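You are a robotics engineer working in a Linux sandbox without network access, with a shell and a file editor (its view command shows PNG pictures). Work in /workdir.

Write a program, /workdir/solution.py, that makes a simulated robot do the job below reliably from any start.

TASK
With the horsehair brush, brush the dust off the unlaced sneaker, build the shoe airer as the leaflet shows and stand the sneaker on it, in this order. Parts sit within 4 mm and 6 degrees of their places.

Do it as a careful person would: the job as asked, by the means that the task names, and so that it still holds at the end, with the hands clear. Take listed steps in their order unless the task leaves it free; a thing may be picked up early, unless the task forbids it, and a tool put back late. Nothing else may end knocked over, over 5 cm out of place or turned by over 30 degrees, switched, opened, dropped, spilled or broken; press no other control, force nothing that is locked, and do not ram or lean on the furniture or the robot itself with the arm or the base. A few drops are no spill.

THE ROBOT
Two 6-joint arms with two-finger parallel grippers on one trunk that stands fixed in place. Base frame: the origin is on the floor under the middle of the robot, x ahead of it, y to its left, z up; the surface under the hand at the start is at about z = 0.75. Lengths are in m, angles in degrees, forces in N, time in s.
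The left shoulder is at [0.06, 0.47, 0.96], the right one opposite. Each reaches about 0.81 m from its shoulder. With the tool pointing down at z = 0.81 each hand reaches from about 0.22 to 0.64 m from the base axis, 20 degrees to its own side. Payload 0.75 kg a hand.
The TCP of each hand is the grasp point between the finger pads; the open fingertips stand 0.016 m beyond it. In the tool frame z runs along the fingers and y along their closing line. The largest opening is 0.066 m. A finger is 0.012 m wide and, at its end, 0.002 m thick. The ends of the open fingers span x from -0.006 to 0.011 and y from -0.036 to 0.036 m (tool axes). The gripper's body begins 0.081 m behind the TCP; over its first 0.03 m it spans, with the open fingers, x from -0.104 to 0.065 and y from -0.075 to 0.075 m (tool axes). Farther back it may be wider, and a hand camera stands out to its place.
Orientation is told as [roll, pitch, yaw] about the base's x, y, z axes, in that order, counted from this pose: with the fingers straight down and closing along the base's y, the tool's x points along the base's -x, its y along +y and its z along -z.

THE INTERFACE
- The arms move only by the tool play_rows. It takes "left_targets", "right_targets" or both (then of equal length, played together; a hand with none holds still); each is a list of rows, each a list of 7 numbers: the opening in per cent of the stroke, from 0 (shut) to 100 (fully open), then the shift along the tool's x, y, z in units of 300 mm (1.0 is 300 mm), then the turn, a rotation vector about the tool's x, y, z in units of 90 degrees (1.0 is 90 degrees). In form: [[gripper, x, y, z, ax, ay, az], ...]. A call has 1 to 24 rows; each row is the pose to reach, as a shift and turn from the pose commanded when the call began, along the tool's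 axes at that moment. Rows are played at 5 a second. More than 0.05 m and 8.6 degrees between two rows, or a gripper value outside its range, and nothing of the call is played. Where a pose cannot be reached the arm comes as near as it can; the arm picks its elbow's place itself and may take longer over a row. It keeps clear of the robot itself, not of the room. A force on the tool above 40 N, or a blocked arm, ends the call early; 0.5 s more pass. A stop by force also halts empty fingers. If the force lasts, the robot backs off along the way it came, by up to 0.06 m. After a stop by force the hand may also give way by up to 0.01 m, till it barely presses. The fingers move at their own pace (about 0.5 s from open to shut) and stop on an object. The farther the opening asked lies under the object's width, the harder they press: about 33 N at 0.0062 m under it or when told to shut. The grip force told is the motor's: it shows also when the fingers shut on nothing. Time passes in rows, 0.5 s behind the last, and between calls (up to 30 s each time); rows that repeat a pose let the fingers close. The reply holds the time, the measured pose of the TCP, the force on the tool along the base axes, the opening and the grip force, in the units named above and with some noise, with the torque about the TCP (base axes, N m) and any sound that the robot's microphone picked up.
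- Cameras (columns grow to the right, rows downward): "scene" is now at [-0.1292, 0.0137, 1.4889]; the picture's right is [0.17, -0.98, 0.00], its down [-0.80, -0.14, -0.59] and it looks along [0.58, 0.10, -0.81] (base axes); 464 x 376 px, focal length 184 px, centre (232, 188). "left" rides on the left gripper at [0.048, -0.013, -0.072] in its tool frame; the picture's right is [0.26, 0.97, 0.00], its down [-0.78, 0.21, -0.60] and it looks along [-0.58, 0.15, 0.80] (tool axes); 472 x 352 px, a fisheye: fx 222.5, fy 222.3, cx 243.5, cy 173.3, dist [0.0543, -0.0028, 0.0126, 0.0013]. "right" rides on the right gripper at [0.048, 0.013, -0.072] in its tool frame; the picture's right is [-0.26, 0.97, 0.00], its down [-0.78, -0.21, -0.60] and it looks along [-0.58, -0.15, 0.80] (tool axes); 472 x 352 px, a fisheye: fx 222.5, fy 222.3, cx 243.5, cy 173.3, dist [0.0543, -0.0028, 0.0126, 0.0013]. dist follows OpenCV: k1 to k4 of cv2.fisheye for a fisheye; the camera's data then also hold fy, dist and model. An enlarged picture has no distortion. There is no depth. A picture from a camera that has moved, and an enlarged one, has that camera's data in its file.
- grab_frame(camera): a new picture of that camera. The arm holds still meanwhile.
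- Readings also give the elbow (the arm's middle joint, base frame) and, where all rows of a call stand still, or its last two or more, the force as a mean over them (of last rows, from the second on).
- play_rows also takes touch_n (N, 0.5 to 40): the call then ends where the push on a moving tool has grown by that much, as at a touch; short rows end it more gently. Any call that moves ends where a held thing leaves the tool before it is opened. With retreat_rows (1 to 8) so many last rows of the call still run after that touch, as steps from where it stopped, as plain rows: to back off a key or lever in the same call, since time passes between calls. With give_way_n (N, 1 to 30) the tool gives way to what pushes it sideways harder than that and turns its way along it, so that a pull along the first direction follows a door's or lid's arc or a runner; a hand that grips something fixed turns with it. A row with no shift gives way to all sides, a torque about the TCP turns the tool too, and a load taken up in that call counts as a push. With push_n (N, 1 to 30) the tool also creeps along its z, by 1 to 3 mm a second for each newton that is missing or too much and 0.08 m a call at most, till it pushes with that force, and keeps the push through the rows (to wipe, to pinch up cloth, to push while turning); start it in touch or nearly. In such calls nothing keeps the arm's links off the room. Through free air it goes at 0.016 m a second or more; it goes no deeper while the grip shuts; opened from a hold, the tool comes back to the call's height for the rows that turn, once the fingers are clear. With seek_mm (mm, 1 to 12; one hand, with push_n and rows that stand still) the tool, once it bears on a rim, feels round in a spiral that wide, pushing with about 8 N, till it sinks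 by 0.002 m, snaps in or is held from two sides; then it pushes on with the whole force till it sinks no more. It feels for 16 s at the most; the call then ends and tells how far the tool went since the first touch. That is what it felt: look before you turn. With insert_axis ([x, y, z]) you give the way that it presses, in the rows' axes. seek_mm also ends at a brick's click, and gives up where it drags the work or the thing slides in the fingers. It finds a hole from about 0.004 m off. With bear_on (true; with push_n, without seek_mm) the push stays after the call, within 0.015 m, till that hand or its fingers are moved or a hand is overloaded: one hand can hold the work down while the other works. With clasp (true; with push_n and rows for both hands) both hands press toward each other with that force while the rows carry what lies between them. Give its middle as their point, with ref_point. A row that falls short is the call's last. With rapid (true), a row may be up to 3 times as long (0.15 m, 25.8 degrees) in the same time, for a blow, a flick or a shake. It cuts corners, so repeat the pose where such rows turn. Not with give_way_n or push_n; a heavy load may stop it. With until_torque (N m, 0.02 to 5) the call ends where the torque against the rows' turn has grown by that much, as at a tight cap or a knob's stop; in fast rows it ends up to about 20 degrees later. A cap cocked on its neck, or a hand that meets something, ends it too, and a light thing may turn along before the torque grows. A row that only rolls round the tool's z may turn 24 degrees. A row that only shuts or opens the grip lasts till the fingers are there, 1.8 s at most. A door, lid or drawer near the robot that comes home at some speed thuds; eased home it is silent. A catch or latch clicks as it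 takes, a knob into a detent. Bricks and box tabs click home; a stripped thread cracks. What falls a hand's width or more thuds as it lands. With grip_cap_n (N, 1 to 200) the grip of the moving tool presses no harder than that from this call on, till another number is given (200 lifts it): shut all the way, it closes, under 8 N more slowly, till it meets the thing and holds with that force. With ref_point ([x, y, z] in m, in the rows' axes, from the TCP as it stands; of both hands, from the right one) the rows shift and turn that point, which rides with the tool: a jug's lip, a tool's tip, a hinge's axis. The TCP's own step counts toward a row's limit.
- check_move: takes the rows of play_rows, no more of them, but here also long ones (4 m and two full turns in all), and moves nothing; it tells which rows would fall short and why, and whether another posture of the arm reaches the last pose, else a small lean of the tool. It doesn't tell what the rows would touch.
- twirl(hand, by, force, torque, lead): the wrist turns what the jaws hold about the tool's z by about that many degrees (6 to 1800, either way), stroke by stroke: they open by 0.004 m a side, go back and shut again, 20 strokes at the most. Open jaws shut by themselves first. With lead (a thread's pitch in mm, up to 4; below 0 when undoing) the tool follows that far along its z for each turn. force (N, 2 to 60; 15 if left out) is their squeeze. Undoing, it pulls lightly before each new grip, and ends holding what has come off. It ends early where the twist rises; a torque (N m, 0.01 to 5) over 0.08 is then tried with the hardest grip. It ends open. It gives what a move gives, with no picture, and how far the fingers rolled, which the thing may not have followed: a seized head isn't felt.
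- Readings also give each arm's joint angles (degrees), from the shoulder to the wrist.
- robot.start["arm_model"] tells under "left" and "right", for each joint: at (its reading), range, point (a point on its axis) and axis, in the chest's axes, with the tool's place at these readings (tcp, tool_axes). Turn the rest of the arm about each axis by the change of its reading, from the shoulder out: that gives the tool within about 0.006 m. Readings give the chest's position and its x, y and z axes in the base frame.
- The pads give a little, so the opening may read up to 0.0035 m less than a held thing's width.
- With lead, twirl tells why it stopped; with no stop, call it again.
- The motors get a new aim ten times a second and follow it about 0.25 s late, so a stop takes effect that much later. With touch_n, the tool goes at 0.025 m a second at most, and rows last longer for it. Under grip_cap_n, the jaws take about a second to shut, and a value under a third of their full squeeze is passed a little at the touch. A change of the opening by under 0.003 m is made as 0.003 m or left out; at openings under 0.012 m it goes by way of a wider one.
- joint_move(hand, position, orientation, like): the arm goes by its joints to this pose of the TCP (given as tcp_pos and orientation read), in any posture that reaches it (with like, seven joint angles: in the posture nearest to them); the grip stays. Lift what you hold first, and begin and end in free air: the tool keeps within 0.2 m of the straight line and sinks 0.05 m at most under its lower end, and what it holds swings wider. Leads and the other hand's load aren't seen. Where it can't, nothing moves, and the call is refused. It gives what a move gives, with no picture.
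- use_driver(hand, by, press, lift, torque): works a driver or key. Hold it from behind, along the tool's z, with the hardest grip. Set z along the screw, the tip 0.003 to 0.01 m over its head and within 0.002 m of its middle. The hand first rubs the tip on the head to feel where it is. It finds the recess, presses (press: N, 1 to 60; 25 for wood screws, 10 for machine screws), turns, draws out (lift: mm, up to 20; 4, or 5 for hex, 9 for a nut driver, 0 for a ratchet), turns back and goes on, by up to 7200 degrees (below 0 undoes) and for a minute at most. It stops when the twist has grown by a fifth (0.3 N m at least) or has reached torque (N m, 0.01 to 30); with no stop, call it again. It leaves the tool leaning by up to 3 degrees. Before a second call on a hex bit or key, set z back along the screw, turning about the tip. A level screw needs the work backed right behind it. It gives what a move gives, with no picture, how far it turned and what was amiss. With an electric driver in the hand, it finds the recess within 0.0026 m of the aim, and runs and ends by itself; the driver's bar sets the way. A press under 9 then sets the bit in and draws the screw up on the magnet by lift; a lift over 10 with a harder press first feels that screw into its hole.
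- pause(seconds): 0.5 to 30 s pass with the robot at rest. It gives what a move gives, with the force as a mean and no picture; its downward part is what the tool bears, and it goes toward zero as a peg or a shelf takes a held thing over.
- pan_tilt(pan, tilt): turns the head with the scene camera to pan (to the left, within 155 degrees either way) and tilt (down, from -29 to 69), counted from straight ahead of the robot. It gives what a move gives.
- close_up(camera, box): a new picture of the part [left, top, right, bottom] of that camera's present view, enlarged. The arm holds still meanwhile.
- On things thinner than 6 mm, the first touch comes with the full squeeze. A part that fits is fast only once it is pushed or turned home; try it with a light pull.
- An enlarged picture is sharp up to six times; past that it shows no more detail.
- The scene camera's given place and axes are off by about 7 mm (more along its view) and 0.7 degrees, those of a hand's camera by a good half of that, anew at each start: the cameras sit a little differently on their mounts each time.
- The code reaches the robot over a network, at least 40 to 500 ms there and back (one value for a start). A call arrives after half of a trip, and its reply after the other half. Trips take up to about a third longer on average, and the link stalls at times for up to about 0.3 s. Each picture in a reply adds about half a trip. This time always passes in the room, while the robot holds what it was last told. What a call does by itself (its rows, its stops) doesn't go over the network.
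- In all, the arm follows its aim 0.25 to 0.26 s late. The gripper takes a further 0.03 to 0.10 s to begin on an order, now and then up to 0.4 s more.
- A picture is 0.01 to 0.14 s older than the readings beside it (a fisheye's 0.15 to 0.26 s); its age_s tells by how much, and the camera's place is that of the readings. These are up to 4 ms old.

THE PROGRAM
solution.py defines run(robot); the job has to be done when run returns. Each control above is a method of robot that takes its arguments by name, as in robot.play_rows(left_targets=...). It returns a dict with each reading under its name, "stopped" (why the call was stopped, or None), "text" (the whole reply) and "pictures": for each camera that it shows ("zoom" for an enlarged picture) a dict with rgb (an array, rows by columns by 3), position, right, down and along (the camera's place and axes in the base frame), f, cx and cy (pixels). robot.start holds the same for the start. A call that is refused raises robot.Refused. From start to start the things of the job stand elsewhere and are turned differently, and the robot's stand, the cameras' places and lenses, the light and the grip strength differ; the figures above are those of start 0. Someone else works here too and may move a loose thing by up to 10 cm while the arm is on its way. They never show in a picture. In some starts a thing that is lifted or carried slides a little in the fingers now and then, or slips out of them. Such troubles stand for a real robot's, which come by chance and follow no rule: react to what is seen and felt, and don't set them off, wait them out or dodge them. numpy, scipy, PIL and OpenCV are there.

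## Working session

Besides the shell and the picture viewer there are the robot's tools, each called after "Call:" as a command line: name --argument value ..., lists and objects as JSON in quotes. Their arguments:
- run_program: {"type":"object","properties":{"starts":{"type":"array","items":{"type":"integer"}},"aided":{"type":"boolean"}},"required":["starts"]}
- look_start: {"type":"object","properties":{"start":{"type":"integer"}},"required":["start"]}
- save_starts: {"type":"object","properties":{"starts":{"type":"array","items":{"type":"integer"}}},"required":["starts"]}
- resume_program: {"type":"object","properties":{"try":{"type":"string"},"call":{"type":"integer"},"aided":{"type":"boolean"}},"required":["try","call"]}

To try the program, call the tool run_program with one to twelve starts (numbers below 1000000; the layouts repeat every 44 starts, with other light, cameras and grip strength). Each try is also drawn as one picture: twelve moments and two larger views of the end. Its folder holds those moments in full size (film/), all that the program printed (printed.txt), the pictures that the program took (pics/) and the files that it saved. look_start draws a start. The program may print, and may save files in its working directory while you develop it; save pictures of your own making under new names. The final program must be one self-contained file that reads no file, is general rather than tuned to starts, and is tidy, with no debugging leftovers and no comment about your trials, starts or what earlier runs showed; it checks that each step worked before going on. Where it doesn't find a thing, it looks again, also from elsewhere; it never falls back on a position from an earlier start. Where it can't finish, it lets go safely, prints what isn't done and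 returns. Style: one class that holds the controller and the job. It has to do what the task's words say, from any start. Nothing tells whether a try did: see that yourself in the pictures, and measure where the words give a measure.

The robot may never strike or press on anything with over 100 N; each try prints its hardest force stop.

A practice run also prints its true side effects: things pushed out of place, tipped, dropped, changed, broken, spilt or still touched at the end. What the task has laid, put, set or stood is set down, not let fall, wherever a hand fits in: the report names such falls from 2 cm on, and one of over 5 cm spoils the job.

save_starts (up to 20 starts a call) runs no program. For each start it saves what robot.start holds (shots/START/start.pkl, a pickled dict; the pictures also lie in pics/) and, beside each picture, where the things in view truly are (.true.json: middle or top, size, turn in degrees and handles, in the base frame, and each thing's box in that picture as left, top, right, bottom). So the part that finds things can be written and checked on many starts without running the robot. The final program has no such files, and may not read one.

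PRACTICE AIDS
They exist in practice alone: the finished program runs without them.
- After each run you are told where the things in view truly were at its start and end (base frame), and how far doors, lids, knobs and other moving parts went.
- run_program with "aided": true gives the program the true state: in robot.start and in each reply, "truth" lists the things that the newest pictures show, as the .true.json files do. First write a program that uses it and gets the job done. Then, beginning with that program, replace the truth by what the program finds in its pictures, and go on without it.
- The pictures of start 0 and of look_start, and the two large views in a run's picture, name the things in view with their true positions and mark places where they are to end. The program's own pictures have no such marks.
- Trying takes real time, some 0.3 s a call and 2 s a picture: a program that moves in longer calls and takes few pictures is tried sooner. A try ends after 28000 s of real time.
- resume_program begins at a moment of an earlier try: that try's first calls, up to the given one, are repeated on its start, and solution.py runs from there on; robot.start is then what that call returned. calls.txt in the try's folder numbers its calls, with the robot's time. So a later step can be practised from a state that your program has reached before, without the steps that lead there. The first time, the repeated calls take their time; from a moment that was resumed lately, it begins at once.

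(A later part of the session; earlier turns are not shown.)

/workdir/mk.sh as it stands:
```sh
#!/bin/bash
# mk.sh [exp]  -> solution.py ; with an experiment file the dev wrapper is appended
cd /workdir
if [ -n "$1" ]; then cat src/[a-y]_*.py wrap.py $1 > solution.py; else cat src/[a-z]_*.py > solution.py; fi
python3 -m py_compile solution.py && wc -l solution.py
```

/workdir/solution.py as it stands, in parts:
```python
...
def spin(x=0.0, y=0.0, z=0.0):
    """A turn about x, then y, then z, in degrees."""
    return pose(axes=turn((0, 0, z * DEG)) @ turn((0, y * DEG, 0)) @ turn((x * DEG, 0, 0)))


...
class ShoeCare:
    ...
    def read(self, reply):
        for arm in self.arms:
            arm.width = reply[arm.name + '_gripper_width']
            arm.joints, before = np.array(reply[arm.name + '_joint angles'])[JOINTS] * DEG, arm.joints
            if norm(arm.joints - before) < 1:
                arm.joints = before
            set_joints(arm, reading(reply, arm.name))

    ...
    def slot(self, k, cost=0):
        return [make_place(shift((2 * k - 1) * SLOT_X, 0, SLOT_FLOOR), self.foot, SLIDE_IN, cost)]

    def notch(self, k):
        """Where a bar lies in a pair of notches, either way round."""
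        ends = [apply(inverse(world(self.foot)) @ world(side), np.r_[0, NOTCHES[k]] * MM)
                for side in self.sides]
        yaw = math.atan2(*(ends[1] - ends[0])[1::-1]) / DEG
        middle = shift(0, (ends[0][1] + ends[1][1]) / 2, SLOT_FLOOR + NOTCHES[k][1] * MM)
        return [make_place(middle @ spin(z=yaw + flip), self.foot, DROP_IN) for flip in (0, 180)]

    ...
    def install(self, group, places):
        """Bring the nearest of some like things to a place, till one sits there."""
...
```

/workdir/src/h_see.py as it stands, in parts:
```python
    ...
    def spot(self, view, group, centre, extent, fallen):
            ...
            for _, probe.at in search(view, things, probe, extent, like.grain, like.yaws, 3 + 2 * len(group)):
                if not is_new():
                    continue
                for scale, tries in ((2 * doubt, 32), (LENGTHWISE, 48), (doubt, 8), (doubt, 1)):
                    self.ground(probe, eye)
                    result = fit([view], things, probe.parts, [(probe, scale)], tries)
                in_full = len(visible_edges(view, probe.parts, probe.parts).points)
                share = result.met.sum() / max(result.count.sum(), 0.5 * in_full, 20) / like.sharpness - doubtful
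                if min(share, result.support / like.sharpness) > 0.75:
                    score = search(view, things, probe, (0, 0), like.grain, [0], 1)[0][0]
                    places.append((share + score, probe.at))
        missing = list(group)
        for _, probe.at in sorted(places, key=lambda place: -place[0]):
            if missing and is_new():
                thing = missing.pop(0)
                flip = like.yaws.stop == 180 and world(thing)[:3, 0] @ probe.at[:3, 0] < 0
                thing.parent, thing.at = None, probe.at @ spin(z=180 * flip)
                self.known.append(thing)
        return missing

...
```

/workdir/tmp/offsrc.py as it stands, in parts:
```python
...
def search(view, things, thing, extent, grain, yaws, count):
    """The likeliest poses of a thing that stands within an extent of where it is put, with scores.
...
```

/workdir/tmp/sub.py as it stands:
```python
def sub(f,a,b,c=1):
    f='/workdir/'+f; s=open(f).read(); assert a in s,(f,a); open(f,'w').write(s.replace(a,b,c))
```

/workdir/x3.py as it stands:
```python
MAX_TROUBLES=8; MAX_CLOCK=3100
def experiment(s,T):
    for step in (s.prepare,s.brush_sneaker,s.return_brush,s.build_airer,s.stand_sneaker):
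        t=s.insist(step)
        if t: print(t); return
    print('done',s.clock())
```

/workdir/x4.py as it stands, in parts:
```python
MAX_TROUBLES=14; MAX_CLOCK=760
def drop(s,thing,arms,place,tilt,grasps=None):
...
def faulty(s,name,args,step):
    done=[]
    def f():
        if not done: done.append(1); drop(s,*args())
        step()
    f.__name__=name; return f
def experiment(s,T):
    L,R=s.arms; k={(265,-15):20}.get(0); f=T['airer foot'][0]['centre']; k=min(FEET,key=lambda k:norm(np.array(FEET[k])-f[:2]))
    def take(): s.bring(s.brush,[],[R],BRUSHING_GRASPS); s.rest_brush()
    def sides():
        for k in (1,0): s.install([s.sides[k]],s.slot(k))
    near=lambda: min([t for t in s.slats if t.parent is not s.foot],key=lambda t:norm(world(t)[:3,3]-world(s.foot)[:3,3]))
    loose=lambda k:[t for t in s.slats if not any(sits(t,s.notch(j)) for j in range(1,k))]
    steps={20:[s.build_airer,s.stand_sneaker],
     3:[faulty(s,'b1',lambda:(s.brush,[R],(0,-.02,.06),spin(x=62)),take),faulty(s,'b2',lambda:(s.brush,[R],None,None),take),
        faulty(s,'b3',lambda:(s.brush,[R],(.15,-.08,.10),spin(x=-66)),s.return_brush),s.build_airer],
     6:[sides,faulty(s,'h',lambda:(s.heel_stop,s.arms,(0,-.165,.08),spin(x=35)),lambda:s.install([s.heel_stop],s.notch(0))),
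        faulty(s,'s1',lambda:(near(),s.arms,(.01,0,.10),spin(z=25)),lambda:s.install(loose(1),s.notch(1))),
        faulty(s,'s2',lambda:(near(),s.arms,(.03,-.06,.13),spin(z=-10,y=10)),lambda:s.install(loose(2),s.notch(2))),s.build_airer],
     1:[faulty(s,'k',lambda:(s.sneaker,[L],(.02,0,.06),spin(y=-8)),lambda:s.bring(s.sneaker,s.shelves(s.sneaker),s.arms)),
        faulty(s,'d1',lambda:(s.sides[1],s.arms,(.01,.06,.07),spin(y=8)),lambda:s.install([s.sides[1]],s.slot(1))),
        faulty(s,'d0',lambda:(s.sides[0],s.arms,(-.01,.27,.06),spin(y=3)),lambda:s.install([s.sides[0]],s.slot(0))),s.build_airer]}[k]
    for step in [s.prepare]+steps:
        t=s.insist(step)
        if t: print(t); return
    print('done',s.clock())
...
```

```bash
cd /workdir; cat src/j_brush.py src/k_job.py; cat wrap.py
```

```text
    # ------------------------------------------------------------ brushing

    def brush_tool(self, at, brush, patch, k, offset):
        """The right tool's pose with the bristles at a patch's kth point, or off it along the
        patch's axes, for a pose of the sneaker."""
        return self.tool_for(self.arms[1], at @ shift(*patch.points[k] + patch.axes @ offset) @ brush)

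    def brush_choices(self, patch):
        """The best ways to hold the brush to a patch that keep the hands apart."""
        left, right = self.arms
        choices = []
        for brush in brush_poses(patch, np.sign(self.tool_for(right, np.eye(4))[0, 3])):
            tools = [self.brush_tool(world(self.sneaker), brush.at, patch, *end) for end in STROKE_ENDS]
            if all(distance(frame(tool, None, PALM), part, 20 * MM) > 15 * MM
                   for tool in tools for part in left.body[:-1] + self.sneaker.parts):
                choices.append(brush)
        return sorted(choices, key=COST)[:8]

    def stations(self, patch):
        """Where to hold the sneaker, low over the foot and with a patch in the scene camera's view,
        and how to hold the brush to that patch."""
        facing, brushes = spin(z=-math.atan2(*patch.axes[1::-1, 2]) / DEG), self.brush_choices(patch)
        for tilt, heading in itertools.product((0, 15, 30), range(150, 286, 15)):
            turned = spin(y=-tilt, z=heading) @ facing
            middle = world(self.foot)[:3, 3] - (0, 0, apply(turned, self.sneaker.corners)[:, 2].min())
            shown = unit(self.head.at[:3, 3] - middle) @ apply(turned, patch.axes[:, 2])
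            cost = tilt / 30 + abs(heading - 210) / 90 + 12 * max(0, 0.55 - shown)
            for x, y, z, brush in itertools.product((-0.04, 0.03, 0.1), (-0.04, 0.03, 0.1),
                                                    (0.045, 0.075, 0.11, 0.15), brushes):
                yield Record(at=shift(*middle + (x, y, z)) @ turned, brush=brush.at, postures=[],
                             cost=cost + brush.cost + 15 * z)

    def reaches(self, patch, way):
        """Whether the hands reach all of a patch; adds their postures and efforts to the way."""
        left, right = self.arms
        way.joints = joints_for(left, self.tool_for(left, way.at))
        if way.joints is None:
            return False
        for end in (*STROKE_ENDS, (-1, STAND_OFF)):
            way.postures.append(joints_for(right, self.brush_tool(way.at, way.brush, patch, *end)))
            if way.postures[-1] is None or np.ptp(way.postures, axis=0).max() > 0.6:
                return False
        way.cost += effort(left, way.joints) + max(effort(right, joints) for joints in way.postures) - 2.3
        return True

    def has_room(self, patch, way):
        """Whether both hands can get to their poses and have room there."""
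        left, right = self.arms
        if self.clearance(left, way.joints, left.width) < 15 * MM:
            return False
        set_body(left, way.joints, left.width)
        free = (all(self.clearance(right, posture, right.width, self.sneaker.parts) > 10 * MM
                    for posture in way.postures)
                and self.route(right, true_forward(right, way.postures[-1])[0], (0, 30 * MM, 12 * MM)))
        set_body(left, left.joints, left.width)
        return free and self.route(left, self.tool_for(left, way.at))

    def station(self, patch):
        """The easiest way to have both hands at a patch."""
        ways = sorted(self.stations(patch), key=COST)
        while ways:
            way = ways.pop(0)
            if way.postures:
                if self.has_room(patch, way):
                    return way
            elif self.reaches(patch, way):
                bisect.insort(ways, way, key=COST)
        raise RuntimeError('the brush does not reach a part of the sneaker')

    def rub(self, patch, brush, depth):
        """Run the bristles to and fro over a patch, then take the brush away. Both arms give way
        to the push, so after each round the strokes are shifted by what they have missed."""
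        right, at, offset = self.arms[1], world(self.sneaker), np.array([0, 0, -depth])
        clear = self.brush_tool(at, brush, patch, -1, STAND_OFF)
        self.travel(right, clear)
        self.check_load(right)
        for _ in range(3):
            tools = [self.brush_tool(at, brush, patch, k, offset) for k in range(len(patch.points))]
            planned = self.go(right, *tools, pace=20 * MM)
            reached = (inverse(world(self.sneaker)) @ world(self.brush) @ inverse(brush))[:3, 3]
            missed = (patch.points[-1] - reached) @ patch.axes[:, 1]
            offset[1] = np.clip(offset[1] + 0.8 * missed, -8 * MM, 14 * MM)
            right.joints = planned  # lest the servo make up for the push
        self.go(right, clear, pace=20 * MM)
        self.rest_brush()

    def rest_brush(self):
        """Hold the brush out of the way and side-on to the scene camera, and measure it."""
        right, spot = self.arms[1], apply(world(self.board), (-0.02, -0.29, 0.17))
        sight = spot - self.head.at[:3, 3]
        self.travel(right, drawn_in(right, pose(spot) @ spin(z=math.atan2(sight[0], -sight[1]) / DEG) @ DOWN))
        self.watch_load(right)

    def hues(self, patch):
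        """How blue the spots of a patch look; not a number where they don't show plain leather.
        The dust is beige, so this grows as it comes off."""
        view = self.watch_load(self.arms[0])
        colours = np.log(cv2.GaussianBlur(view.rgb, (0, 0), 1.5) + 1)
        hues, square = colours[..., 2] - colours[..., 0], np.ones((7, 7))
        steep = cv2.morphologyEx(np.dstack([hues, colours[..., 1] / 4]), cv2.MORPH_GRADIENT, square)
        hues[(steep.max(2) > 0.07) | (view.rgb.mean(2) < 70)] = np.nan
        hues = sample(hues, project(view, apply(world(self.sneaker), patch.spots))[0])
        return np.where(hues > np.fmax.reduce(hues, None) - 0.15, hues, np.nan)

    def clean(self, patch):
        """Brush a patch, each time more firmly, till its hue has changed much at once, or has
        changed and changes no more."""
        if any(loosened(arm.hold.at) for arm in self.arms):
            raise RuntimeError('the brush or the sneaker has slid in the fingers')
        left, way = self.arms[0], self.station(patch)
        self.travel(left, self.tool_for(left, way.at))
        self.settle(left)
        hues = self.hues(patch)
        for depth in (8, 10, 13):
            self.rub(patch, way.brush, depth * MM)
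            before, hues = hues, self.hues(patch)
            changes = (hues - before)[np.isfinite(hues - before)]
            change = np.median(changes) if len(changes) > 5 else 0
            patch.gain += change
            if change > 0.026 or change < 0.006 and patch.gain > 0.012:
                break
        self.dusty.remove(patch)
    # ------------------------------------------------------------ the job

    def prepare(self):
        """Get the hands out of the way, find the things and calibrate cameras and arms."""
        for arm in self.arms[::-1]:
            self.calibrate_camera(arm)
            self.lift(arm, max(PARKED[arm.name][2, 3] - arm.tool.at[2, 3], 0), 25 * MM)
            self.park(arm)
        self.survey()
        for group, centre, extent in ((self.slats, (0.01, -0.26, 0), (0.1, 0.13)),
                                      ([self.heel_stop], (0.01, -0.32, 0), (0.1, 0.1)),
                                      ([self.brush], (0.2, -0.1, 0), (0.1, 0.12)),
                                      ([self.sneaker], (0.25, 0.15, 0), (0.12, 0.16))):
            self.find(group, apply(world(self.board), centre), extent)
        for arm in self.arms:
            self.calibrate_arm(arm)

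    def brush_sneaker(self):
        """The left hand holds the sneaker by one wall while the right one brushes the other side."""
        left, right = self.arms
        while self.dusty:
            if not right.held:
                self.bring(self.brush, [], [right], BRUSHING_GRASPS)
                self.rest_brush()
            sides = {patch.side for patch in self.dusty}
            grasps = [grasp for side in sides for grasp in PINCHES[-side]]
            if left.held:
                self.carry(self.sneaker, self.relay(self.sneaker, [], [left], grasps))
            grasp = self.bring(self.sneaker, [], [left], grasps).grasp
            self.watch_load(left)
            for patch in [patch for patch in self.dusty if grasp in PINCHES[-patch.side]]:
                self.clean(patch)
        if left.held:
            self.carry(self.sneaker, self.relay(self.sneaker, self.perch(), [left]))
        if np.median([patch.gain for patch in self.patches]) < 0.008:
            raise RuntimeError('the sneaker looks as dusty as before')

    def return_brush(self):
        def is_back():
            offset = gap(world(self.brush), world(self.brush.home))
            return (self.brush in self.known and not self.arms[1].held
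                    and norm(offset[:3]) < 0.04 and norm(offset[3:]) < 25 * DEG)

        if not is_back() and self.brush_places():
            self.bring(self.brush, self.brush_places(), self.arms)
        if not is_back():
            raise RuntimeError('the brush is not back in its place')

    def install(self, group, places):
        """Bring the nearest of some like things to a place, till one sits there."""
        for share in (0.7, 0.7, 0.7, 0.85, 1):
            if any(thing in self.known and sits(thing, places, share) for thing in group):
                return
            if share < 1:
                goal = world(places[0])[:3, 3]
                nearest = min(group, key=lambda thing: norm(world(thing)[:3, 3] - goal) + self.shunned.count(thing))
                self.bring(nearest, places, self.arms)
        raise RuntimeError('the %s does not sit in its place' % group[0].name)

    def build_airer(self):
        """As the leaflet shows: the sides, the heel stop at their low end, and the five slats."""
        self.refresh(self.foot)
        for k in (1, 0):
            self.install([self.sides[k]], self.slot(k))
        self.install([self.heel_stop], self.notch(0))
        loose = list(self.slats)
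        for k in range(1, 6):
            self.install(loose, self.notch(k))
            loose = [slat for slat in loose if not sits(slat, self.notch(k))]
        for bar in self.slats + [self.heel_stop]:
            self.refresh(bar)
            if not any(sits(bar, self.notch(k)) for k in range(6)):
                raise RuntimeError('the %s has left its notches' % bar.name)

    def stand_sneaker(self):
        self.install([self.sneaker], self.perch())

    def lower_blindly(self, arm, place):
        """Take a load over a place, if there is a way, and straight down till it bears on something."""
        with contextlib.suppress(RuntimeError):
            self.travel(arm, drawn_in(arm, shift(z=0.045) @ self.tool_for(arm, world(place) @ place.entry[-1])))
        tool, joints = arm.tool.at, arm.joints
        while joints is not None and self.clearance(arm, joints, arm.width, (), MM) > 0:
            tool = true_forward(arm, joints)[0]
            joints = joints_for(arm, drawn_in(arm, shift(z=-2 * MM) @ tool))
        self.go(arm, drawn_in(arm, shift(z=-4 * MM) @ tool), pace=4 * MM)

    def let_go(self, arm):
        """Set down what a hand holds, if need be without seeing it, and park the hand."""
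        thing = arm.held
        if thing and arm.width > 2.5 * MM:
            parts = [other for other in self.known if other not in (self.brush, self.sneaker)]
            places = self.vacant(thing, [arm.origin], parts) + self.shelves(thing)
            place = self.plan(thing, places, [arm]).place or arm.origin
            with contextlib.suppress(RuntimeError):
                self.put(arm, place)
            if arm.held:
                self.lower_blindly(arm, place)
        if arm.held:
            arm.held = None
            self.forget(thing)
            self.withdraw(arm)
        self.park(arm)

    def recover(self):
        """After a mishap: empty and park both hands, and look at everything anew."""
        self.shunned.append(self.grasp)
        for arm in sorted(self.arms, key=lambda arm: bool(arm.held) and has_hold(arm)):
            self.let_go(arm)
            while self.lost:
                self.refresh(self.lost.pop())
        for thing in [thing for thing in self.known if thing is not self.board]:
            with contextlib.suppress(RuntimeError):
                self.refresh(thing)

    def insist(self, step):
        """Do a step, which goes on from wherever it has got to. Returns the trouble, if it lasts."""
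        for attempt in range(12):
            try:
                if attempt:
                    self.recover()
                return step()
            except (RuntimeError, self.robot.Refused) as error:
                trouble = str(error)
        return trouble

    def work(self):
        steps = {'finding the things': self.prepare, 'brushing the sneaker': self.brush_sneaker,
                 'putting the brush back': self.return_brush, 'building the airer': self.build_airer,
                 'standing the sneaker on the airer': self.stand_sneaker}
        for k, step in enumerate(steps.values()):
            trouble = self.insist(step)
            if trouble:
                for arm in self.arms:
                    with contextlib.suppress(RuntimeError, self.robot.Refused):
                        self.let_go(arm)
                print('Stopped, as %s. Not done: %s.' % (trouble, ', '.join(list(steps)[k:])))
                return
        print('The sneaker is brushed and stands on the airer.')


# ======== dev wrapper
import pickle, traceback, time as _time
np.set_printoptions(precision=2,suppress=True,linewidth=200)
def mmdeg(g): return np.r_[g[:3]/MM,g[3:]/DEG].round(1)
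def P(a): return '(%.0f %.0f %.1f y%.1f)'%(*(a[:3,3]/MM),yaw_of(a))
class Spy:
    def __init__(s,robot): s._r=robot; s.start=robot.start; s.Refused=robot.Refused; s.log=[('start',{},robot.start)]; s.n=0
    def __getattr__(s,name):
        def f(**kw):
            r=getattr(s._r,name)(**kw); s.log.append((name,kw,r)); s.n+=1
            if r.get('clock',0)>globals().get('MAX_CLOCK',1e9): raise KeyboardInterrupt
            if r.get('stopped'): log('STOP',r['stopped'][:150])
            return r
        return f
LOG=[]; SPY=[None]; HV=[]
def log(*a): LOG.append('#%d '%SPY[0].n+' '.join(str(x) for x in a))
def truth(r):
    T={}
    for x in r.get('truth') or []: T.setdefault(x['name'],[]).append(x)
    return T
def draw(view,things,wanted=None,s=2,gamma=.7):
    im=(255*(view.rgb[:,:,::-1]/255.)**gamma).astype(np.uint8); im=cv2.resize(im,None,fx=s,fy=s,interpolation=cv2.INTER_CUBIC)
    e=visible_edges(view,things,wanted or things)
    if len(e.points):
      for p,c in zip(project(view,e.points)[0],e.contrast):
        x,y=np.round((p+.5)*s-.5).astype(int); im[y:y+2,x:x+2]=(0,0,255) if norm(c)>.2 else (255,255,0)
    return im
_fit=fit; LAST=[None]
def fit(views,things,wanted,free,tries=1):
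    r=_fit(views,things,wanted,free,tries); LAST[0]=(r,wanted); return r
TN={'side':'notched airer side','slat':'airer slat','heel stop':'heel stop','brush':'horsehair brush','sneaker':'unlaced sneaker','foot':'airer foot','board':'airer parts board'}
class Dev(ShoeCare):
    tfoot=None
    def err(s,thing):
        """estimate minus truth, relative to the foot (mm), from the newest picture"""
        for n,kw,r in s.robot.log[:-3:-1] if hasattr(s.robot,'log') else []:
            T=truth(r)
            if 'airer foot' in T: s.tfoot=T['airer foot'][0]
            if T.get(TN[thing.name]) and s.tfoot:
                c=apply(world(thing),(thing.corners.min(0)+thing.corners.max(0))/2)-world(s.foot)[:3,3]+(0,0,BOARD_TOP)
                f=np.r_[s.tfoot['centre'][:2],0]; t=min(T[TN[thing.name]],key=lambda t:norm(np.array(t['centre'])-f-c)); tc=np.array(t['centre'])-f
                return 'TRUE(%.0f %.0f %.0f y%.0f t%.0f) err(%.1f %.1f %.1f)'%(*tc/MM,t['yaw'],t['tilt'],*(c-tc)/MM)
        return ''
    def measure(self,views,things,loose,arm=None,*a,**kw):
        t0=_time.process_time(); before=[n.at.copy() for n,_ in loose]; tb=arm.tool.at.copy() if arm else None; thing=things[0]
        ok=super().measure(views,things,loose,arm,*a,**kw); n=self.robot.n; r,wanted=LAST[0]
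        cnt=['%d/%d'%(r.met[own].sum(),r.count[own].sum()) for own in ([p in t.parts for p in wanted] for t in things)]
        log(' m',thing.name,'OK' if ok else 'BAD',*cnt,'s%.2f'%r.support,P(world(thing)),self.err(thing),'tool%s'%mmdeg(gap(tb,arm.tool.at)) if arm else '',*['%s%s'%(getattr(x,'name',''),mmdeg(gap(b,x.at))) for b,(x,_) in zip(before,loose)][:2],'%.1fs'%(_time.process_time()-t0))
        ims=[draw(v,self.in_sight(),wanted) for v in views]; h=max(i.shape[0] for i in ims)
        cv2.imwrite('m%04d_%d.jpg'%(n,getattr(self,'_k',0)),np.hstack([np.pad(i,((0,h-i.shape[0]),(0,0),(0,0))) for i in ims]),[1,85]); self._k=getattr(self,'_k',0)+1
        return ok
    def find(s,group,*a,**k):
        log('FIND',group[0].name); t0=_time.process_time(); super().find(group,*a,**k); log('FOUND',*[P(world(t))+'up%s'%world(t)[:3,2]+s.err(t) for t in group],'%.0fs'%(_time.process_time()-t0))
    def pick(s,thing,way):
        log('PICK',thing.name,way.arm.name,'cost %.1f'%way.cost,'grasp',mmdeg(gap(DOWN,way.grasp.at)).round(),'lean %.0f'%(turn_of(way.lean)[0]/DEG),'t=%.0f'%s.clock()); super().pick(thing,way); log(' picked w=%.1f'%(way.arm.width/MM))
    def put(s,arm,place):
        log('PUT',arm.held.name,arm.name,P(inverse(world(s.foot))@world(place))); s._place=place; super().put(arm,place)
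    def watch_load(s,arm,place=None):
        v=s._v=super().watch_load(arm,place)
        if place: log('  off place',rel(world(place),world(arm.held)),'F',s.force(arm))
        return v
    def release(s,arm,place):
        thing=arm.held; super().release(arm,place); log('RELEASED',thing.name,'off',rel(world(place),world(thing)),'misplaced',(misplaced(thing,world(place))/MM).round(1),s.err(thing),'t=%.0f'%s.clock())
    def last(s,key):
        return next((r[key] for n,kw,r in s.robot.log[::-1] if key in r),0)
    def clock(s): return s.last('clock')
    def force(s,arm): return np.round(s.last(arm.name+'_force')).astype(int)
    def clean(s,patch):
        s._h=[]; super().clean(patch); d=np.diff(s._h,axis=0).reshape(len(s._h)-1,-1)
        log('CLEAN',s.patches.index(patch),'gain %.3f'%patch.gain,(np.nanmedian(d,1)*1000).round(),np.isfinite(d).sum(1),'holds',*[mmdeg(gap(np.eye(4),a.hold.at)).round() for a in s.arms],'t=%.0f'%s.clock())
    def hues(s,p):
        h=super().hues(p); s._h.append(h); v=s._v
        HV.append(dict(kind='hue',n=s.robot.n,patch=s.patches.index(p),rgb=v.rgb.astype(np.uint8),f=v.f,centre=v.centre,at=inverse(world(s.sneaker))@world(v.camera),world=world(s.sneaker),hold=s.arms[0].hold.at,tool=s.arms[0].tool.at,g=s.sneaker.at))
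        return h
    def rub(s,p,b,d):
        R=s.arms[1]; e=dict(kind='rub',n=s.robot.n,patch=s.patches.index(p),brush=b,depth=d,hold=R.hold.at.copy(),g=s.brush.at,world=world(s.sneaker),errors=R.errors.copy()); HV.append(e); super().rub(p,b,d); e['hold2']=R.hold.at.copy(); e['n2']=s.robot.n
    def station(s,p):
        t0=_time.process_time(); w=super().station(p); log('STATION',s.patches.index(p),'cost %.1f'%w.cost,P(w.at),'%.0fs'%(_time.process_time()-t0)); return w
    def recover(s):
        log('RECOVER')
        try: super().recover()
        except Exception as e: log('TROUBLE in recover',repr(e),where(e)); raise
    def insist(s,step):
        def logged():
            try: return step()
            except Exception as e:
                log('TROUBLE',repr(e),where(e),'t=%.0f'%s.clock()); s.troubles=getattr(s,'troubles',0)+1; checkpoint(s,'t%d'%s.troubles)
                if s.troubles>=globals().get('MAX_TROUBLES',99): raise KeyboardInterrupt
                raise
        checkpoint(s,step.__name__); return super().insist(logged)
def where(e): return '<'.join(f.name for f in traceback.extract_tb(e.__traceback__)[:0:-1])
def checkpoint(s,name):
    pickle.dump({k:v for k,v in s.__dict__.items() if k not in('robot','_v')},open('cp_%s.pkl'%name,'wb')); log('CHECKPOINT',name)
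def renew(s):
    """give a checkpoint's things the present shapes and kinds"""
    for ts,shapes,kind in (([s.board],[BOARD,CLEATS],FIXTURE_KIND),([s.foot],[FOOT],FIXTURE_KIND),(s.sides,[SIDE],SIDE_KIND),([s.heel_stop],[HEEL_STOP],HEEL_STOP_KIND),(s.slats,[SLAT],SLAT_KIND),([s.brush],BRUSH,BRUSH_KIND),([s.sneaker],SNEAKER,SNEAKER_KIND)):
        for t in ts:
            t.__dict__.update(kind)
            for p,sh in zip(t.parts,shapes): p.shape=sh
    for p,sh in zip(s.room[:2]+s.room[-1:],(TABLE,PLATFORM,KEEP_OUT)): p.shape=sh
    for a in s.arms:
        for p,sh in zip(a.body+[a.pod],FINGERS+KNUCKLES+[PALM,FOREARM,CAMERA_POD]): p.shape=sh
    s.shunned=[]; s.lost=[]; s.platform=s.room[1]
    for a in s.arms:
        if a.held and not getattr(a,'grasp',0): a.grasp=a.held.grasps[0]
def shot(name,*views):
    ims=[(255*(v.rgb[:,:,::-1]/255.)**.8).astype(np.uint8) for v in views]; h=max(i.shape[0] for i in ims)
    cv2.imwrite('s_%s.png'%name,np.hstack([np.pad(i,((0,h-i.shape[0]),(0,0),(0,0))) for i in ims]))
def look(s,arm,aim,d,dist,half=.12,off=(-12,0)):
    d=unit(np.array(d,float)); best=None
    for roll in range(0,360,20):
        x=unit(np.cross(d,(0,0,1.))); C=pose(aim-d*dist,np.array([x,np.cross(d,x),d]).T)@spin(z=roll)@spin(*off)
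        t=C@inverse(arm.camera.at); q=joints_for(arm,t)
        if q is None or t[2,2]>-.1: continue
        if (best is None or -t[2,2]>best[0]) and s.clearance(arm,q,arm.width)>.022: best=(-t[2,2],t)
    if not best: log('no look'); return []
    s.travel(arm,best[1]); v=s.hand_view(arm); h=np.array([472,352])*half; c=np.clip(project(v,aim)[0],h,np.array([472,352])-h)
    return [v,make_view(s.robot.close_up(camera=arm.name,box=np.r_[c-h,c+h].tolist())['pictures']['zoom'],arm.camera)]
def tru(s,name):
    for n,kw,r in s.robot.log[::-1]:
        t=truth(r).get(name)
        if t: return [{k:x[k] for k in ('centre','yaw','tilt','foot_top_z') if k in x} for x in t]
def rel(a,b): return mmdeg(gap(np.eye(4),inverse(a)@b))
def run(robot):
    spy=SPY[0]=Spy(robot)
    if 'RESUME' in globals(): s=Dev.__new__(Dev); s.__dict__.update(pickle.load(open(RESUME,'rb'))); s.robot=spy; renew(s)
    else: s=Dev(spy)
    try: experiment(s,truth(robot.start))
    except KeyboardInterrupt: print('too many troubles')
    except Exception: print(traceback.format_exc()); log(traceback.format_exc())
    finally:
        checkpoint(s,'end'); pickle.dump(HV,open('hv.pkl','wb')); pickle.dump(spy.log,open('log.pkl','wb')); open('dev.txt','w').write('\n'.join(LOG)+'\n')
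```

```bash
cd /workdir; ls runs/ | tail -12; for d in runs/033*; do echo == $d; grep -v '  m \|off place' $d/dev.txt | grep 'PICK\|RELEASED\|TROUBLE\|DROP' | cut -c1-170; done
```

```text
030_start107
030_start61
030_start97
031_start20
031_start21
031_start22
031_start23
033_start45
033_start47
033_start50
033_start64
rp91
== runs/033_start45
#48 PICK sneaker left cost 18.3 grasp [-78.  36.  78.   8.   1.   8.] lean -28 t=85
#64 DROP sneaker (335 85 820.9 y122.7)
#67 TROUBLE RuntimeError('dropped') drop<f t=138
#83 PICK sneaker left cost 8.4 grasp [-86. -35.  78.   1.  13. 171.] lean 0 t=151
#105 RELEASED sneaker off [-1.  -1.6  0.   0.   0.   0.1] misplaced [1.1 1.9 0. ] TRUE(220 216 814 y105 t0) err(1.8 1.6 -1.5) t=197
#106 PICK side left cost 0.6 grasp [ -0.  -4.  52.   0.   0. -90.] lean 0 t=197
#116 DROP side (328 148 828.5 y0.1)
#119 TROUBLE RuntimeError('dropped') drop<f t=220
#133 PICK side left cost 1.6 grasp [-18.  87.  24.  64. -77. -77.] lean 0 t=225
#148 PICK side right cost 2.8 grasp [ -0. -14.  53.   8.  -8.  90.] lean 0 t=274
#152 TROUBLE RuntimeError('the side is not where it was') watch<pick<pick<carry<hand_over<stand_up<bring<install<<lambda><f t=285
#159 TROUBLE in recover RuntimeError('no free way for the left hand') travel<let_go<recover
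#159 TROUBLE in recover RuntimeError('no free way for the left hand') travel<let_go<recover
#159 TROUBLE in recover RuntimeError('no free way for the left hand') travel<let_go<recover
#159 TROUBLE in recover RuntimeError('no free way for the left hand') travel<let_go<recover
#159 TROUBLE in recover RuntimeError('no free way for the left hand') travel<let_go<recover
#159 TROUBLE in recover RuntimeError('no free way for the left hand') travel<let_go<recover
#159 TROUBLE in recover RuntimeError('no free way for the left hand') travel<let_go<recover
#159 TROUBLE in recover RuntimeError('no free way for the left hand') travel<let_go<recover
#159 TROUBLE in recover RuntimeError('no free way for the left hand') travel<let_go<recover
#159 TROUBLE in recover RuntimeError('no free way for the left hand') travel<let_go<recover
== runs/033_start47
#47 PICK brush right cost 0.6 grasp [ -4.   0.  36.   0.  -0. 180.] lean 0 t=81
#60 DROP brush (309 -43 816.4 y-42.5)
#63 TROUBLE RuntimeError('dropped') drop<f t=113
#89 PICK brush right cost 1.3 grasp [  28.  -12.   21.    0. -127.  127.] lean 0 t=154
#107 PICK brush left cost 2.3 grasp [-25.   0.  37.   0. -10.   0.] lean 0 t=187
#140 RELEASED brush off [-1.6  1.7  0.   0.   0.   0.7] misplaced [1.8 2.4 0. ] TRUE(2 -60 781 y-89 t0) err(-0.1 1.6 -0.2) t=235
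#140 PICK brush right cost 1.4 grasp [ -43.    0.   36.    5.   -0. -180.] lean 0 t=235
#153 DROP brush (268 -338 892.7 y-125.8)
#156 TROUBLE RuntimeError('dropped') drop<f t=260
#170 PICK brush right cost 2.3 grasp [ -36.   12.   21.    0. -127. -127.] lean 0 t=264
#187 PICK brush left cost 2.0 grasp [30.  0. 36.  0.  0.  0.] lean 0 t=296
#219 RELEASED brush off [ 0.3 -3.2  0.   0.   0.   0. ] misplaced [0.3 3.2 0. ] TRUE(-3 60 781 y-90 t0) err(-0.4 -0.3 -0.2) t=344
#219 PICK brush right cost 2.7 grasp [41.  0. 36.  0. -3.  0.] lean 0 t=344
#234 DROP brush (459 -99 851.2 y54.4)
#237 TROUBLE RuntimeError('dropped') drop<f t=377
#251 PICK brush right cost 2.3 grasp [  1.   0.  37.   0. -10.   0.] lean 0 t=382
#276 RELEASED brush off [-0.3 -0.9 -0.   0.  -0.  -0.1] misplaced [0.3 1.  0. ] TRUE(174 -92 771 y-73 t0) err(0.4 0.9 -0.2) t=427
#278 PICK side left cost 1.0 grasp [ -0.  -1.  53.  -8.  -8. -90.] lean 0 t=427
#303 RELEASED side off [ 1.  -0.3  0.   0.   0.   0.1] misplaced [1.2 0.3 0. ] TRUE(59 0 798 y-90 t0) err(0.0 -0.2 0.9) t=465
#304 PICK side left cost 0.5 grasp [ -0.  -4.  52.   0.   0. -90.] lean 0 t=465
#329 RELEASED side off [-0.  -0.5  0.   0.   0.   0.2] misplaced [0.6 0.5 0. ] TRUE(-58 0 798 y-90 t0) err(-0.0 -0.5 0.9) t=503
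#330 PICK heel stop right cost 16.1 grasp [-15.   0.  40.   0. -20.   0.] lean -30 t=503
#357 RELEASED heel stop off [ 1.8  0.7  0.   0.   0.  -0.2] misplaced [1.8 1.  0. ] TRUE(3 111 816 y-91 t0) err(-1.1 -0.7 -0.8) t=550
#358 PICK slat right cost 6.6 grasp [-9.  0. 21.  0.  0.  0.] lean 0 t=550
#408 RELEASED slat off [ 3.5 -0.1  0.   0.   0.  -0.1] misplaced [3.5 0.3 0. ] TRUE(4 65 808 y-90 t0) err(-0.5 0.5 -0.2) t=611
#409 PICK slat left cost 6.7 grasp [ 4.  0. 21.  0.  0.  0.] lean 10 t=611
#434 RELEASED slat off [ 1.6 -0.1  0.   0.   0.  -0.1] misplaced [1.6 0.3 0. ] TRUE(1 65 808 y-90 t0) err(0.4 0.5 -0.2) t=650
#435 PICK slat right cost 9.3 grasp [ 4.  0. 21.  0.  0.  0.] lean -20 t=650
#460 RELEASED slat off [ 4.5 -0.2  0.   0.   0.  -0. ] misplaced [4.5 0.2 0. ] TRUE(4 21 814 y-90 t0) err(0.5 0.4 -0.1) t=686
#461 PICK slat right cost 1.7 grasp [ 4.  0. 21.  0.  0.  0.] lean 0 t=686
#486 RELEASED slat off [ 1.9 -0.2  0.   0.   0.   0. ] misplaced [1.9 0.2 0. ] TRUE(1 21 814 y-90 t0) err(0.9 0.4 -0.1) t=722
#487 PICK slat right cost 1.3 grasp [ 4.  0. 21.  0.  0.  0.] lean 0 t=722
#512 RELEASED slat off [2.6 0.5 0.  0.  0.  0.1] misplaced [2.6 0.7 0. ] TRUE(2 -23 821 y75 t90) err(0.6 1.1 -1.1) t=756
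#513 PICK slat right cost 1.9 grasp [ 4.  0. 21.  0.  0.  0.] lean 0 t=756
== runs/033_start50
#46 PICK side left cost 0.9 grasp [ -0.  -4.  52.   0.   0. -90.] lean 0 t=90
#71 RELEASED side off [ 1.2 -0.3  0.   0.   0.   0.2] misplaced [1.6 0.3 0. ] TRUE(59 -1 798 y-90 t0) err(0.2 0.4 0.9) t=132
#72 PICK side left cost 0.7 grasp [ -0.  -4.  52.   0.   0. -90.] lean 0 t=132
#97 RELEASED side off [ 0.6 -0.4  0.   0.   0.   0.1] misplaced [0.8 0.5 0. ] TRUE(-57 -1 798 y-90 t0) err(-0.4 0.9 0.9) t=174
#98 PICK heel stop right cost 11.9 grasp [-25.   0.  39.   0. -10.   0.] lean -24 t=174
#108 DROP heel stop (316 -130 839.1 y-0.7)
#111 TROUBLE RuntimeError('dropped') drop<f t=202
#125 PICK heel stop left cost 8.6 grasp [   6.    0.   38.   16.   -0. -179.] lean -15 t=206
#130 TROUBLE RuntimeError('the heel stop is not where it was') watch<pick<pick<carry<bring<install<<lambda><f t=235
#187 PICK heel stop left cost 8.6 grasp [ 4.  0. 38.  0.  0.  0.] lean -24 t=385
#194 TROUBLE RuntimeError("a pose is out of the left hand's reach") go<pick<pick<carry<bring<install<<lambda><f t=402
#207 PICK heel stop right cost 8.8 grasp [17.  0. 38.  0.  0.  0.] lean 0 t=410
#218 TROUBLE RuntimeError('the fingers did not close on the heel stop') pick<pick<carry<bring<install<<lambda><f t=441
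#230 PICK heel stop left cost 6.9 grasp [ 14.   0.  39.   0. -10.   0.] lean -15 t=441
#243 TROUBLE RuntimeError('the fingers did not close on the heel stop') pick<pick<carry<bring<install<<lambda><f t=484
#254 PICK heel stop left cost 8.0 grasp [ 24.   0.  40.   0. -20.   0.] lean -15 t=484
#267 TROUBLE RuntimeError('the fingers did not close on the heel stop') pick<pick<carry<bring<install<<lambda><f t=518
#278 PICK heel stop left cost 9.5 grasp [  19.    0.   38.   16.   -0. -179.] lean -24 t=518
#283 TROUBLE RuntimeError('the heel stop is not where it was') watch<pick<pick<carry<bring<install<<lambda><f t=538
#297 PICK heel stop left cost 9.8 grasp [-6.  0. 38.  0. 10.  0.] lean -24 t=552
#301 TROUBLE RuntimeError('the heel stop is not where it was') watch<pick<pick<carry<bring<install<<lambda><f t=566
#314 PICK heel stop left cost 10.0 grasp [ 24.   0.  40.   0. -20.   0.] lean -15 t=575
#327 TROUBLE RuntimeError('the fingers did not close on the heel stop') pick<pick<carry<bring<install<<lambda><f t=609
#338 PICK heel stop right cost 6.4 grasp [ 7.  0. 38.  0. 10.  0.] lean 0 t=609
#349 TROUBLE RuntimeError('the fingers did not close on the heel stop') pick<pick<carry<bring<install<<lambda><f t=638
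#360 PICK heel stop right cost 6.7 grasp [20.  0. 38.  0. 10.  0.] lean 0 t=638
#371 TROUBLE RuntimeError('the fingers did not close on the heel stop') pick<pick<carry<bring<install<<lambda><f t=668
#382 PICK heel stop right cost 7.0 grasp [30.  0. 38.  0.  0.  0.] lean 0 t=668
#393 TROUBLE RuntimeError('the fingers did not close on the heel stop') pick<pick<carry<bring<install<<lambda><f t=698
== runs/033_start64
#48 PICK side left cost 0.8 grasp [ -0.  -4.  52.   0.   0. -90.] lean 0 t=92
#73 RELEASED side off [ 0.3 -0.2  0.   0.   0.   0.1] misplaced [0.6 0.2 0. ] TRUE(59 -1 798 y-90 t0) err(-0.7 0.5 0.9) t=135
#74 PICK side left cost 9.6 grasp [ -0.  -7.  63.   0.   0. -90.] lean 0 t=135
#99 RELEASED side off [-0.3 -0.3  0.   0.   0.   0. ] misplaced [0.3 0.3 0. ] TRUE(-57 0 798 y-90 t0) err(-1.3 -0.1 0.9) t=178
#100 PICK heel stop right cost 20.7 grasp [  1.   0.  39.   0. -10.   0.] lean -30 t=178
#138 RELEASED heel stop off [2.8 0.8 0.  0.  0.  0.4] misplaced [2.8 1.3 0. ] TRUE(4 22 828 y-90 t0) err(-1.2 0.5 -0.6) t=239
#138 PICK heel stop left cost 1.0 grasp [ 4.  0. 38.  0.  0.  0.] lean 0 t=239
#163 RELEASED heel stop off [-0.2  0.6  0.   0.   0.   0.3] misplaced [0.3 0.9 0. ] TRUE(1 110 816 y-90 t0) err(-1.2 0.3 -0.8) t=278
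#164 PICK slat right cost 10.9 grasp [ 4.  0. 21.  0.  0.  0.] lean 0 t=278
#189 RELEASED slat off [1.1 0.8 0.  0.  0.  0. ] misplaced [1.1 0.8 0. ] TRUE(2 23 814 y-90 t0) err(-0.8 -0.5 -0.1) t=344
#189 PICK slat left cost 5.1 grasp [ 4.  0. 21.  0.  0.  0.] lean 0 t=344
#214 RELEASED slat off [0.6 0.2 0.  0.  0.  0. ] misplaced [0.6 0.2 0. ] TRUE(2 66 808 y-90 t0) err(-1.2 -0.1 -0.2) t=386
#215 PICK slat right cost 2.1 grasp [ 4.  0. 21.  0.  0.  0.] lean 0 t=386
#240 RELEASED slat off [0.1 0.7 0.  0.  0.  0. ] misplaced [0.1 0.7 0. ] TRUE(1 22 814 y-90 t0) err(-0.8 0.4 -0.1) t=428
#241 PICK slat right cost 2.0 grasp [ 4.  0. 21.  0.  0.  0.] lean 0 t=428
#266 RELEASED slat off [0.8 1.  0.  0.  0.  0. ] misplaced [0.8 1.  0. ] TRUE(1 -21 821 y-90 t0) err(-0.3 -0.3 -1.1) t=470
#267 PICK slat right cost 1.9 grasp [ 4.  0. 21.  0.  0.  0.] lean 0 t=470
#292 RELEASED slat off [ 0.3  0.6  0.   0.   0.  -0.3] misplaced [0.4 1.  0. ] TRUE(0 -65 827 y-90 t0) err(-0.0 -0.6 -1.0) t=510
#293 PICK slat right cost 2.9 grasp [ 4.  0. 21.  0.  0.  0.] lean -10 t=510
#318 RELEASED slat off [-1.3  0.5  0.   0.   0.   0.1] misplaced [1.3 0.7 0. ] TRUE(-1 -109 833 y-90 t0) err(-0.8 -0.8 -0.9) t=550
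#325 PICK sneaker left cost 8.4 grasp [-78.  36.  78.   8.   1.   8.] lean 0 t=550
#347 RELEASED sneaker off [ 2.6  0.3  0.   0.   0.  -0.3] misplaced [2.9 0.9 0. ] TRUE(1 -25 894 y-90 t8) err(-0.3 -1.2 -3.0) t=608
```

```bash
cd /workdir; cat > /tmp/e.py <<'E'
from sub import sub
sub('src/h_see.py',"""                if min(share, result.support / like.sharpness) > 0.75:
                    score = search(view, things, probe, (0, 0), like.grain, [0], 1)[0][0]
                    places.append((share + score, probe.at))
""","""                if min(share, result.support / like.sharpness) > 0.75:
                    score = search(view, things, probe, (0, 0), like.grain, [0], 1)[0][0]
                    places += [(share + score, probe.at)] * int(score > 0.2)
""")
E
PYTHONPATH=tmp python3 /tmp/e.py; ./mk.sh x3.py; cat tmp/rg.py; cat mocks.sh; time ./mocks.sh qras 3 20
```

```text
1984 solution.py
# regression of the finds of prepare on logged pictures
from sv import *
for run in sys.argv[1:]:
    s=surveyed(run); old=[l for l in open(f'/workdir/runs/{run}/dev.txt') if ' FOUND' in l][:4]; out=[]
    for (g,c,e),l in zip(((s.slats,(0.01,-0.26,0),(0.1,0.13)),([s.heel_stop],(0.01,-0.32,0),(0.1,0.1)),([s.brush],(0.2,-0.1,0),(0.1,0.12)),([s.sneaker],(0.25,0.15,0),(0.12,0.16))),old):
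        t0=time.process_time()
        try: s.find(g,apply(world(s.board),c),e)
        except (End,RuntimeError,KeyError) as x: out.append('%s END %r'%(g[0].name,x)); break
        o=np.array(re.findall(r'\((\d+) (-?\d+) (7\d\d\.\d) y(-?[\d.]+)\)',l),float)
        d=[min((np.r_[world(t)[:3,3]/MM-a[:3],(yaw_of(world(t))-a[3]+g[0].yaws.stop/2)%g[0].yaws.stop-g[0].yaws.stop/2] for a in o),key=norm) for t in g]
        out.append('%s %s %.0fs'%(g[0].name,np.abs(d).max(0).round(1),time.process_time()-t0))
    print(run,*out,flush=True)
#!/bin/bash
# mocks.sh steps layouts... (two processes)
cd /workdir; st=$1; shift; a=(); b=(); i=0
for k in "$@"; do if ((i++%2)); then b+=($k); else a+=($k); fi; done
timeout 560 ./py mock.py $st ${a[@]} > tmp/m0.txt 2>&1 &
sleep 1; timeout 560 ./py mock.py $st ${b[@]} > tmp/m1.txt 2>&1; wait; cat tmp/m0.txt tmp/m1.txt | sort -n | cut -c1-${W:-520}
3 brush:R2 sneak:L13 >220,220 sneak:L15 >220,220 [179s] >175,-92 [24s] side:L1 >58,0 side:L1 >-58,0 heel :R16/lean-30 >0,110 slat:R8 >0,66 slat:R2 >0,22 slat:R2 >0,-22 slat:R2 >0,-66 slat:R3/lean-10 >0,-110 [278s] sneak:L8 >0,-34 [33s] cpu 37 pics 130
20 brush:R1 sneak:L13 >220,220 sneak:L15 >220,220 [173s] >185,-119 [24s] side:L1 >58,0 side:L12 >-58,0 heel :R18/lean-24 >0,22 heel :L1 >0,110 slat:L11/lean-10 >0,66 slat:R2 >0,22 slat:R2 >0,-22 slat:R2 >0,-66 slat:R3/lean-10 >0,-110 [318s] sneak:L8 >0,-34 [33s] cpu 66 pics 139
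real	1m8.906s
user	1m44.862s
sys	0m0.264s
```

```bash
cd /workdir; cat > /tmp/e.py <<'E'
t=open('x4.py').read()
a=t.index("    steps={20:"); b=t.index("    for step in [s.prepare]")
t=t[:a]+'''    slat=lambda name,k,place,tilt: faulty(s,name,lambda:(near(),s.arms,place,tilt),lambda:s.install(loose(k),s.notch(k)))
    heel=lambda name,place,tilt: faulty(s,name,lambda:(s.heel_stop,s.arms,place,tilt),lambda:s.install([s.heel_stop],s.notch(0)))
    def one(): s.install([s.sides[1]],s.slot(1))
    steps={20:[sides,heel('h',(0,-.25,.07),spin(x=10)),slat('s1',1,(0,-.2,.08),spin(z=30)),slat('s2',2,None,None),s.build_airer],
     3:[sides,slat('s1',1,(0,-.15,.10),spin(z=10)),slat('s2',2,(0,-.24,.08),spin(z=-20,y=5)),slat('s3',3,(0.01,-.05,.12),spin(z=3)),s.build_airer],
     6:[sides,slat('s1',1,(.01,0,.10),spin(z=25)),slat('s2',2,(.03,-.06,.13),spin(z=-10,y=10)),heel('h',(0,-.165,.08),spin(x=35)),s.build_airer],
     1:[faulty(s,'d1',lambda:(s.sides[1],s.arms,(.01,.06,.07),spin(y=8)),lambda:s.install([s.sides[1]],s.slot(1))),
        faulty(s,'d0',lambda:(s.sides[0],s.arms,None,None),lambda:s.install([s.sides[0]],s.slot(0))),
        heel('h',None,None),slat('s1',1,(0,-.2,.08),spin(z=5)),s.build_airer]}[k]
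'''+t[b:]
open('x4.py','w').write(t.replace('MAX_CLOCK=760','MAX_CLOCK=700'))
E
python3 /tmp/e.py; ./mk.sh x4.py; python3 -c "import ast;ast.parse(open('solution.py').read())"; cp -r src tmp/src_034; cp x4.py tmp/src_034/
```

```text
2016 solution.py
```

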